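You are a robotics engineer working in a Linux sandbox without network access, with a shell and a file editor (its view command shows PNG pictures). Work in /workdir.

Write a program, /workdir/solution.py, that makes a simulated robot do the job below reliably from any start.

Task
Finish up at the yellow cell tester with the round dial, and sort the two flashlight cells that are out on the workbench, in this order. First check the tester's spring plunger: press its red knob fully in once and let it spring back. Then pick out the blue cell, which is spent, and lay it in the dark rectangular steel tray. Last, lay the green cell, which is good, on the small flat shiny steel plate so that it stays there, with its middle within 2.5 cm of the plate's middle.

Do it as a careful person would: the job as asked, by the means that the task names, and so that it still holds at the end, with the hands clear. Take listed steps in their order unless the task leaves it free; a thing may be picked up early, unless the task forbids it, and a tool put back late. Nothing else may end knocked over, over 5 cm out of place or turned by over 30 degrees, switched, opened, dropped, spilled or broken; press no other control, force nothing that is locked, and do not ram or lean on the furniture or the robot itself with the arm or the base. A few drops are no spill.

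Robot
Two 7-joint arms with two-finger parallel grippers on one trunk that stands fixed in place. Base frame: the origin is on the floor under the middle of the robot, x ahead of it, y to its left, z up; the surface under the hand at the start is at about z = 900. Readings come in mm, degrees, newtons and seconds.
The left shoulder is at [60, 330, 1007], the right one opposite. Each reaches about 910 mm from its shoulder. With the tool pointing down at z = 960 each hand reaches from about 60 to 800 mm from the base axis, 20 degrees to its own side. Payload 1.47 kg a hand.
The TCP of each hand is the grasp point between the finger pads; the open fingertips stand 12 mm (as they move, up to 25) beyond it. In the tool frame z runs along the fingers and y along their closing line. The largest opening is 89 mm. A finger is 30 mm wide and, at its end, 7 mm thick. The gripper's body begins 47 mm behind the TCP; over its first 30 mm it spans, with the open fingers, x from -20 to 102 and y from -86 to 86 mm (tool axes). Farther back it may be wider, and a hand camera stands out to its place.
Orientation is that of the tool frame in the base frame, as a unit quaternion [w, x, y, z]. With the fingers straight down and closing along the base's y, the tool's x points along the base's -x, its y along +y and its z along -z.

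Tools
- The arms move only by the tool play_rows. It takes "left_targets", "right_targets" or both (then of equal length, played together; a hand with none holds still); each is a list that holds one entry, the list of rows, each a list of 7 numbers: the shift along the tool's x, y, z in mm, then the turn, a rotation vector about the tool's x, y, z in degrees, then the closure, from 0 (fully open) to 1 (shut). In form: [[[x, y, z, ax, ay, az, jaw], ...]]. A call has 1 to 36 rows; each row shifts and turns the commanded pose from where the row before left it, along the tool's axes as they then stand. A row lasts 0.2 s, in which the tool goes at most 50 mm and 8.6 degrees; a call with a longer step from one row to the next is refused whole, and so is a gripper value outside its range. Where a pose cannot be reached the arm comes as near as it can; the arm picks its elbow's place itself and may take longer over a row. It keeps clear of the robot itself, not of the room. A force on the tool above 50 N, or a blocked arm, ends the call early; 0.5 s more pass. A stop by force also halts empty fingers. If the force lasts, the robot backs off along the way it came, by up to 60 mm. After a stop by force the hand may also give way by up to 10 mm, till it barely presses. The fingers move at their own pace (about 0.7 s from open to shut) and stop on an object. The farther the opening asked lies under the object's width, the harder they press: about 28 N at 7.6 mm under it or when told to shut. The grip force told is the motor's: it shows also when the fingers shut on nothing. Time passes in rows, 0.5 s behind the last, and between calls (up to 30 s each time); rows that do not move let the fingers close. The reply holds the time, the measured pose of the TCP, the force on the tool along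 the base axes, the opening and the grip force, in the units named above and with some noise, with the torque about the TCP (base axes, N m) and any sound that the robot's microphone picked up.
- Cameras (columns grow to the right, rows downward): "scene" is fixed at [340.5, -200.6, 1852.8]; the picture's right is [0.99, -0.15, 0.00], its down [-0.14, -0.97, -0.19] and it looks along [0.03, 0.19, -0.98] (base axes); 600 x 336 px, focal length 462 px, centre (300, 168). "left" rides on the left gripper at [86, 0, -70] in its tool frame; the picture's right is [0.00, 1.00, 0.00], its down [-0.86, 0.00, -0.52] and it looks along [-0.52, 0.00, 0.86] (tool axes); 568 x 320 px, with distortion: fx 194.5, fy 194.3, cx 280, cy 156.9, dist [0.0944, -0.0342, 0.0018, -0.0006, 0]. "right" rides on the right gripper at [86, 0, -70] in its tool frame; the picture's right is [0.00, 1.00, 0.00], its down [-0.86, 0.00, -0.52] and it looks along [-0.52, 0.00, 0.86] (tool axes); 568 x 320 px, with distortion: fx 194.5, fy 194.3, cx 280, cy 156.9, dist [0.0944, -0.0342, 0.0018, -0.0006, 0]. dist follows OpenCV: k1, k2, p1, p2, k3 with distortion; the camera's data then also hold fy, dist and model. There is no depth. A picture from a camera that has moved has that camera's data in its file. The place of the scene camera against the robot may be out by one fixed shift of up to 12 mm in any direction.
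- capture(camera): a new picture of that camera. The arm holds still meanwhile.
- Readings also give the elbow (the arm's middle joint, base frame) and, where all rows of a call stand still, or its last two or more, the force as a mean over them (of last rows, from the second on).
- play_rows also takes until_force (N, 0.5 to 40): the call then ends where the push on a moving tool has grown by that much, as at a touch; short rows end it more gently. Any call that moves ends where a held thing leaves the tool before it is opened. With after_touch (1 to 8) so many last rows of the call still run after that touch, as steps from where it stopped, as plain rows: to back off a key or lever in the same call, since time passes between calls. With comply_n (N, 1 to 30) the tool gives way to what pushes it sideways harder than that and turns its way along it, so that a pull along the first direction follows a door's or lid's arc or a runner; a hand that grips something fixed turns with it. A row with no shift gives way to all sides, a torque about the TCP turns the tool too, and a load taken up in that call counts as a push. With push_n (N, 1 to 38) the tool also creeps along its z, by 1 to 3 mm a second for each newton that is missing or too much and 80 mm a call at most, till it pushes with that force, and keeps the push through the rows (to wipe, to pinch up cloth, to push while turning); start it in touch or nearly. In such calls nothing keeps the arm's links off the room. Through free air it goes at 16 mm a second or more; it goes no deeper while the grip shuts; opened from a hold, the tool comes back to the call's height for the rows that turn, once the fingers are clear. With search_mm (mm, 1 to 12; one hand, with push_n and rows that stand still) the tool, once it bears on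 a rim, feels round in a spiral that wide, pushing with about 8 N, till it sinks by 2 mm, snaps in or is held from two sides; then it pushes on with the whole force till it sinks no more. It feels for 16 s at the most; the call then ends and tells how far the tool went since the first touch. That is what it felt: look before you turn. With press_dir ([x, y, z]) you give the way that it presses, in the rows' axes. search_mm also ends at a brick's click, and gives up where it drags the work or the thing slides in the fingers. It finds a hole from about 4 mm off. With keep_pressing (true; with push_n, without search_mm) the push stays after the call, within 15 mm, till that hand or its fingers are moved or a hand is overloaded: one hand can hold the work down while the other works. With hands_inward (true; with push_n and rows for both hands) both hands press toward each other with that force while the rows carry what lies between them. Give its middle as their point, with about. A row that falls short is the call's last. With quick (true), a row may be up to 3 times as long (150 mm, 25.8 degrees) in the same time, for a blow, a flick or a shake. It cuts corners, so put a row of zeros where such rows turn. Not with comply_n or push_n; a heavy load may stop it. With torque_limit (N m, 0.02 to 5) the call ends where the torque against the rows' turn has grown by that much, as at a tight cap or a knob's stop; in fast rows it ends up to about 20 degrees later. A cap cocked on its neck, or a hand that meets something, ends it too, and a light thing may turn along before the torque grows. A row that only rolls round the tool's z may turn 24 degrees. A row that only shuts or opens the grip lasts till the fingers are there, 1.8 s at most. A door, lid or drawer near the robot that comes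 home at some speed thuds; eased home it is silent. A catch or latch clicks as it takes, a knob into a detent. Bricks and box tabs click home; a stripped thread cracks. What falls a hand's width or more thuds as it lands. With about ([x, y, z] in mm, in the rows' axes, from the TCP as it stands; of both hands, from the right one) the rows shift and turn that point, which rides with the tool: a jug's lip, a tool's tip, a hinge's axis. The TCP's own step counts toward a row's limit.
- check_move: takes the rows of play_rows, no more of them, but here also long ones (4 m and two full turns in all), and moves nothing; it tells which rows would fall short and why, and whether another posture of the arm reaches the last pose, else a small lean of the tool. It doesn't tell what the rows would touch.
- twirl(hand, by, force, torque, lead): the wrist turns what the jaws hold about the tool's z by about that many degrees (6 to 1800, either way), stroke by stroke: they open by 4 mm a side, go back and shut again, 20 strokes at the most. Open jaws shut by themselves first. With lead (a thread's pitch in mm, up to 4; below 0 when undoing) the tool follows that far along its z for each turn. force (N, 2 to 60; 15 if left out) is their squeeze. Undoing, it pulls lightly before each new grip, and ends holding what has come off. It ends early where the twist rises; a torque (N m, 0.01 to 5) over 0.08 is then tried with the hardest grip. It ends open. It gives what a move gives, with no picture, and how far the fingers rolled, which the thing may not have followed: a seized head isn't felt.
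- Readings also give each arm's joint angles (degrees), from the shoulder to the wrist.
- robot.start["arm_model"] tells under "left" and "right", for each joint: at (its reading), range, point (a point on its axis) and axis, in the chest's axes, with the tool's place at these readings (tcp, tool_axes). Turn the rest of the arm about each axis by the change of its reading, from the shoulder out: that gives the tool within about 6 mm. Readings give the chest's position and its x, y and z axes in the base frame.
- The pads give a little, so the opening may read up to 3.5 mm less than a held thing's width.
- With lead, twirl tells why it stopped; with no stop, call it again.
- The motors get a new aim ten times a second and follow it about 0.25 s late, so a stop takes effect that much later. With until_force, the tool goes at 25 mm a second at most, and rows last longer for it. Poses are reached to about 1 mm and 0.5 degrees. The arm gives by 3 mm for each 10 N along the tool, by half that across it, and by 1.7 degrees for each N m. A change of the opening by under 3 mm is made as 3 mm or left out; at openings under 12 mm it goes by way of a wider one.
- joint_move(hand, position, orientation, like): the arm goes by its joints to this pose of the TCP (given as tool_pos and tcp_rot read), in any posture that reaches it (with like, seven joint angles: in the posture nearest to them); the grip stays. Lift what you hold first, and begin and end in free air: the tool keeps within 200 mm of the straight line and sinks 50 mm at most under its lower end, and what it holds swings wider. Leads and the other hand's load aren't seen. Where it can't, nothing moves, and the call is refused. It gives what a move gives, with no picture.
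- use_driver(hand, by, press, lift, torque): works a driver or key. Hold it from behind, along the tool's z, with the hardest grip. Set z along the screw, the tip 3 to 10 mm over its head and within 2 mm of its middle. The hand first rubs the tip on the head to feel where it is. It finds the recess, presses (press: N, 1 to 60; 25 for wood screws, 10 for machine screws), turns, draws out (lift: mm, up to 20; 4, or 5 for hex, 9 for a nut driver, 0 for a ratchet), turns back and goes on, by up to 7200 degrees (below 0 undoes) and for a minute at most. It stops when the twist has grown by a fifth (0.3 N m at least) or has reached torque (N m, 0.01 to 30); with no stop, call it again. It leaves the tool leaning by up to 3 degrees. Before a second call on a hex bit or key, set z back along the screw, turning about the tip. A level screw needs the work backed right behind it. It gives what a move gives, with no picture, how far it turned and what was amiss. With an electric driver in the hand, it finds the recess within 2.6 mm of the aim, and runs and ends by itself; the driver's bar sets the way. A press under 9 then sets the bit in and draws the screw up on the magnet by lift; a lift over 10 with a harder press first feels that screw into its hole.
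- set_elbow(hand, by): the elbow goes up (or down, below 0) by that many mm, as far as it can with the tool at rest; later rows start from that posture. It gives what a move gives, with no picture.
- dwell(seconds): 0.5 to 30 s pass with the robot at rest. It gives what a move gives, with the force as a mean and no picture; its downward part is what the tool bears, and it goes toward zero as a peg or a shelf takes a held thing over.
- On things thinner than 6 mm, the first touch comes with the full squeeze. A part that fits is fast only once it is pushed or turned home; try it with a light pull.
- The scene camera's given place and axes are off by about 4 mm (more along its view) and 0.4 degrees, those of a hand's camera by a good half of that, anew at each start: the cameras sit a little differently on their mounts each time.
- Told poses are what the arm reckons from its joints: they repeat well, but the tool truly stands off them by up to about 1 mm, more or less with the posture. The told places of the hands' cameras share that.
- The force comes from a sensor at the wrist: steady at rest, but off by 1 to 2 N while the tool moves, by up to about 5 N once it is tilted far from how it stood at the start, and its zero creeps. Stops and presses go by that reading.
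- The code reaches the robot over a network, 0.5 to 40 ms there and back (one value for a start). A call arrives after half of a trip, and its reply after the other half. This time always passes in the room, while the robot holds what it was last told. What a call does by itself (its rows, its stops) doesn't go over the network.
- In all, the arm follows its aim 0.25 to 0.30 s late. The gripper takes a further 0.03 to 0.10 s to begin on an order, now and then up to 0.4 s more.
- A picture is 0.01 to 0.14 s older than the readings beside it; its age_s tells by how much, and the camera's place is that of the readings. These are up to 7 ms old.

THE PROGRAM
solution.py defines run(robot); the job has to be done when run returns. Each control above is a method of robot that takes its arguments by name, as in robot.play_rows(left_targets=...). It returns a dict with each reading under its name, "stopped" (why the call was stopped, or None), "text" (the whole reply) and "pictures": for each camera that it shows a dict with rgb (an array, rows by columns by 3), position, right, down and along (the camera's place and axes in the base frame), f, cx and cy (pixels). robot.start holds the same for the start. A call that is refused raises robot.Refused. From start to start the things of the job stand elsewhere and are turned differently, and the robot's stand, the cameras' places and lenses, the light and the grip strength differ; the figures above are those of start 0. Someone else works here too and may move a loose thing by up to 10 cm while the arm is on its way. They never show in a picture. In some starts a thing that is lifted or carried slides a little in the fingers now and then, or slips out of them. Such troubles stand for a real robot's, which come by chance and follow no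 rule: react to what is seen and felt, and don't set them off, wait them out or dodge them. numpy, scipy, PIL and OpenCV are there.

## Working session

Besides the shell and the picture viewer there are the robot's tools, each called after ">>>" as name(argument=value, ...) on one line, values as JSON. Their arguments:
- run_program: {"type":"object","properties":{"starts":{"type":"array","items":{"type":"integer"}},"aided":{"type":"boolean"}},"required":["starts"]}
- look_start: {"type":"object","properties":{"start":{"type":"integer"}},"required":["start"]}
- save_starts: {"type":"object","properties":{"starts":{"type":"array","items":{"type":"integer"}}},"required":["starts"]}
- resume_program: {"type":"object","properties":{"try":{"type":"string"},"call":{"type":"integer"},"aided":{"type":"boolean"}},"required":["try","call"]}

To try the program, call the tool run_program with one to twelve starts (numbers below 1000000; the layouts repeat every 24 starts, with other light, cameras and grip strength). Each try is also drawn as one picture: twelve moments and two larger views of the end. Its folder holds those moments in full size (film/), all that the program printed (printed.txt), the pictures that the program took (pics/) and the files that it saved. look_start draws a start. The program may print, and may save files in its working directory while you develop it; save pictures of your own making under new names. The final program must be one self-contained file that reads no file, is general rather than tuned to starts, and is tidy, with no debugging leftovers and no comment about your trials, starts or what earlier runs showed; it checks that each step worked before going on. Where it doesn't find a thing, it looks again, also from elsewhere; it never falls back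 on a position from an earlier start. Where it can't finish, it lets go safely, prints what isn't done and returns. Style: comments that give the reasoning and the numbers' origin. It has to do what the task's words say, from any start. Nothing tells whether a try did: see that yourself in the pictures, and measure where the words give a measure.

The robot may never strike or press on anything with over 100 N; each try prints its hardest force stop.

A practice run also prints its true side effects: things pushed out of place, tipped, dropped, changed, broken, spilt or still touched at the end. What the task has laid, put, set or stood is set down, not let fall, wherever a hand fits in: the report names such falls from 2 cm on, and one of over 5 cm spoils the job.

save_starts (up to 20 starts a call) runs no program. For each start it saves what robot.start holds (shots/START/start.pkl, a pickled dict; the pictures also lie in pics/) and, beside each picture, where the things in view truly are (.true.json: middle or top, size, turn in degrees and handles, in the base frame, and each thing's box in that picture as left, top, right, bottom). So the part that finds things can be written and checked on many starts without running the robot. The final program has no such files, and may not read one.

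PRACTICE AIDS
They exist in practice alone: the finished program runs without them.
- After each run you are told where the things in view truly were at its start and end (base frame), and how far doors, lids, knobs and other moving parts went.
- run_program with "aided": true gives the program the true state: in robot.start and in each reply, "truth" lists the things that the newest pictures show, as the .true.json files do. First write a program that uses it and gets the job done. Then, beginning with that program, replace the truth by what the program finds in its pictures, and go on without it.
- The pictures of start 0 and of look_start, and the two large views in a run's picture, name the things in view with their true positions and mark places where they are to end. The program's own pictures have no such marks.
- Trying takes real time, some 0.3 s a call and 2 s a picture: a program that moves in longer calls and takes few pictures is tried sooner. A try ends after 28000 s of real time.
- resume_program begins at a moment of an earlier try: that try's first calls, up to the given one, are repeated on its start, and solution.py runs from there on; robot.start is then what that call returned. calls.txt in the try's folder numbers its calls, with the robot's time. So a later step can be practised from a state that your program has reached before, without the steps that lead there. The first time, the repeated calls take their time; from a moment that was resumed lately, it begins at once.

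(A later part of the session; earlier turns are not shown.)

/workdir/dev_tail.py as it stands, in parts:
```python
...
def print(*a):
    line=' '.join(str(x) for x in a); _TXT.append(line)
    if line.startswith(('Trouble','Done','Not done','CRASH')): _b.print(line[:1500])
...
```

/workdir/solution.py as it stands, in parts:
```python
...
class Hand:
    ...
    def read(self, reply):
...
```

View /workdir/runs/036_start69117/film.png

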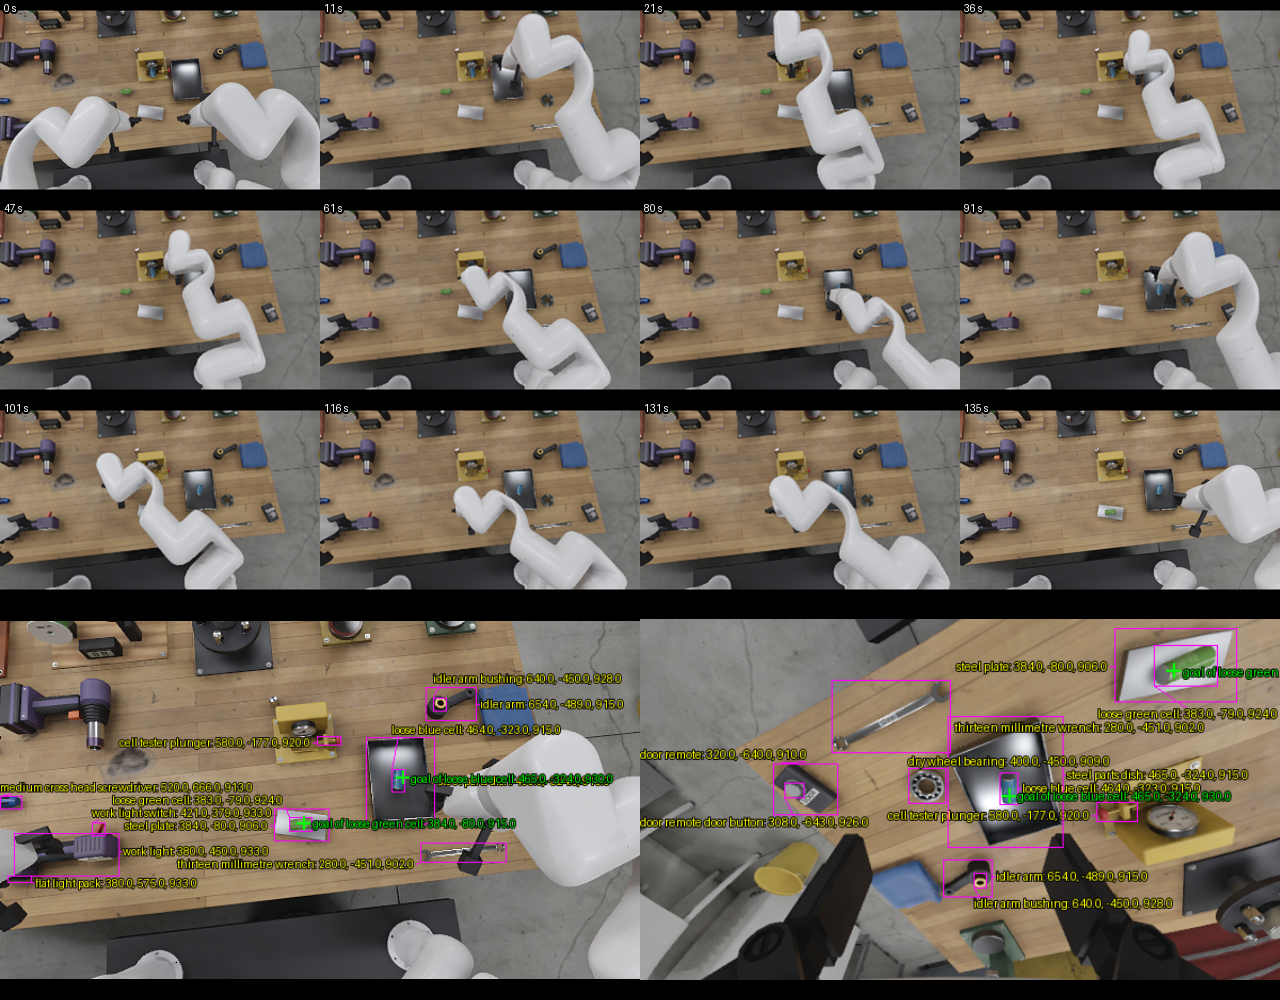

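```bash
cd /workdir && cmp solution.py final_v2.py && cmp solution.py runs/036_start69117/solution.py && echo same; sed -n 1,32p runs/036_start69117/calls.txt | tr '\n' ';'; echo; ls runs/036_start69117/pics/*.png | tr '\n' ' '; echo; for f in runs/03[56]_*/printed.txt; do echo "$f: $(grep -c slipped $f) slips; $(grep -c 'not between' $f) empty; $(tail -1 $f)"; done; grep -nE "open\(|pickle|truth|import " solution.py; awk 'length>110' solution.py | wc -l
```

```text
same
1 5.9 s play_rows;2 8.7 s play_rows;3 8.7 s capture;4 11.2 s play_rows;5 11.3 s capture;6 14.9 s play_rows;7 16.2 s play_rows;8 16.3 s capture;9 19.8 s play_rows;10 21.4 s play_rows;11 21.4 s capture;12 24.1 s play_rows;13 24.2 s capture;14 26.1 s play_rows;15 26.2 s capture;16 28.6 s play_rows;17 30.0 s play_rows;18 30.0 s capture;19 33.1 s play_rows;20 36.1 s play_rows;21 36.1 s capture;22 38.0 s play_rows;23 39.1 s play_rows;24 40.3 s play_rows;25 41.5 s play_rows;26 42.6 s play_rows;27 43.8 s play_rows;28 43.8 s capture;29 46.7 s play_rows;30 46.7 s capture;31 48.6 s play_rows;32 50.6 s play_rows;
runs/036_start69117/pics/000_left.png runs/036_start69117/pics/000_right.png runs/036_start69117/pics/000_scene.png runs/036_start69117/pics/004_right.png runs/036_start69117/pics/007_right.png runs/036_start69117/pics/010_right.png runs/036_start69117/pics/015_right.png runs/036_start69117/pics/017_right.png runs/036_start69117/pics/019_right.png runs/036_start69117/pics/023_right.png runs/036_start69117/pics/027_right.png runs/036_start69117/pics/035_right.png runs/036_start69117/pics/038_right.png runs/036_start69117/pics/041_right.png runs/036_start69117/pics/044_right.png runs/036_start69117/pics/047_right.png runs/036_start69117/pics/058_right.png runs/036_start69117/pics/066_right.png runs/036_start69117/pics/069_right.png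 runs/036_start69117/pics/071_right.png runs/036_start69117/pics/074_right.png runs/036_start69117/pics/078_right.png runs/036_start69117/pics/087_right.png runs/036_start69117/pics/089_right.png runs/036_start69117/pics/095_right.png runs/036_start69117/pics/098_right.png runs/036_start69117/pics/100_scene.png 
runs/035_start42156/printed.txt: 1 slips; 0 empty; Done.
runs/035_start43169/printed.txt: 2 slips; 1 empty; Done.
runs/035_start44182/printed.txt: 0 slips; 0 empty; Done.
runs/035_start45195/printed.txt: 0 slips; 1 empty; Done.
runs/035_start46208/printed.txt: 0 slips; 0 empty; Done.
runs/035_start47221/printed.txt: 0 slips; 0 empty; Done.
runs/035_start48234/printed.txt: 0 slips; 0 empty; Done.
runs/035_start49247/printed.txt: 0 slips; 0 empty; Done.
runs/035_start50260/printed.txt: 0 slips; 0 empty; Done.
runs/035_start51273/printed.txt: 0 slips; 0 empty; Done.
runs/035_start52286/printed.txt: 1 slips; 0 empty; Done.
runs/035_start53299/printed.txt: 0 slips; 0 empty; Done.
runs/036_start60000/printed.txt: 0 slips; 0 empty; Done.
runs/036_start61013/printed.txt: 0 slips; 1 empty; Done.
runs/036_start62026/printed.txt: 0 slips; 0 empty; Done.
runs/036_start63039/printed.txt: 0 slips; 1 empty; Done.
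runs/036_start64052/printed.txt: 0 slips; 0 empty; Done.
runs/036_start65065/printed.txt: 1 slips; 0 empty; Done.
runs/036_start66078/printed.txt: 0 slips; 0 empty; Done.
runs/036_start67091/printed.txt: 0 slips; 0 empty; Done.
runs/036_start68104/printed.txt: 3 slips; 0 empty; Done.
runs/036_start69117/printed.txt: 0 slips; 0 empty; Done.
runs/036_start70130/printed.txt: 0 slips; 0 empty; Done.
runs/036_start71143/printed.txt: 1 slips; 0 empty; Done.
9:import contextlib
10:import itertools
11:from collections import namedtuple
12:from functools import lru_cache, partial
14:import cv2
15:import numpy as np
16:from scipy.optimize import minimize
17:from scipy.spatial.transform import Rotation
0
```

```bash
cd /workdir && wc -l solution.py && cmp solution.py final_v2.py && echo "identical to tested build" && python3 -c "import ast;ast.parse(open('solution.py').read());print('parses')" && grep -nE "open\(|pickle|imwrite|imread|truth|np\.save|np\.load" solution.py; echo "grep rc=$?"
```

```text
1397 solution.py
identical to tested build
parses
grep rc=1
```

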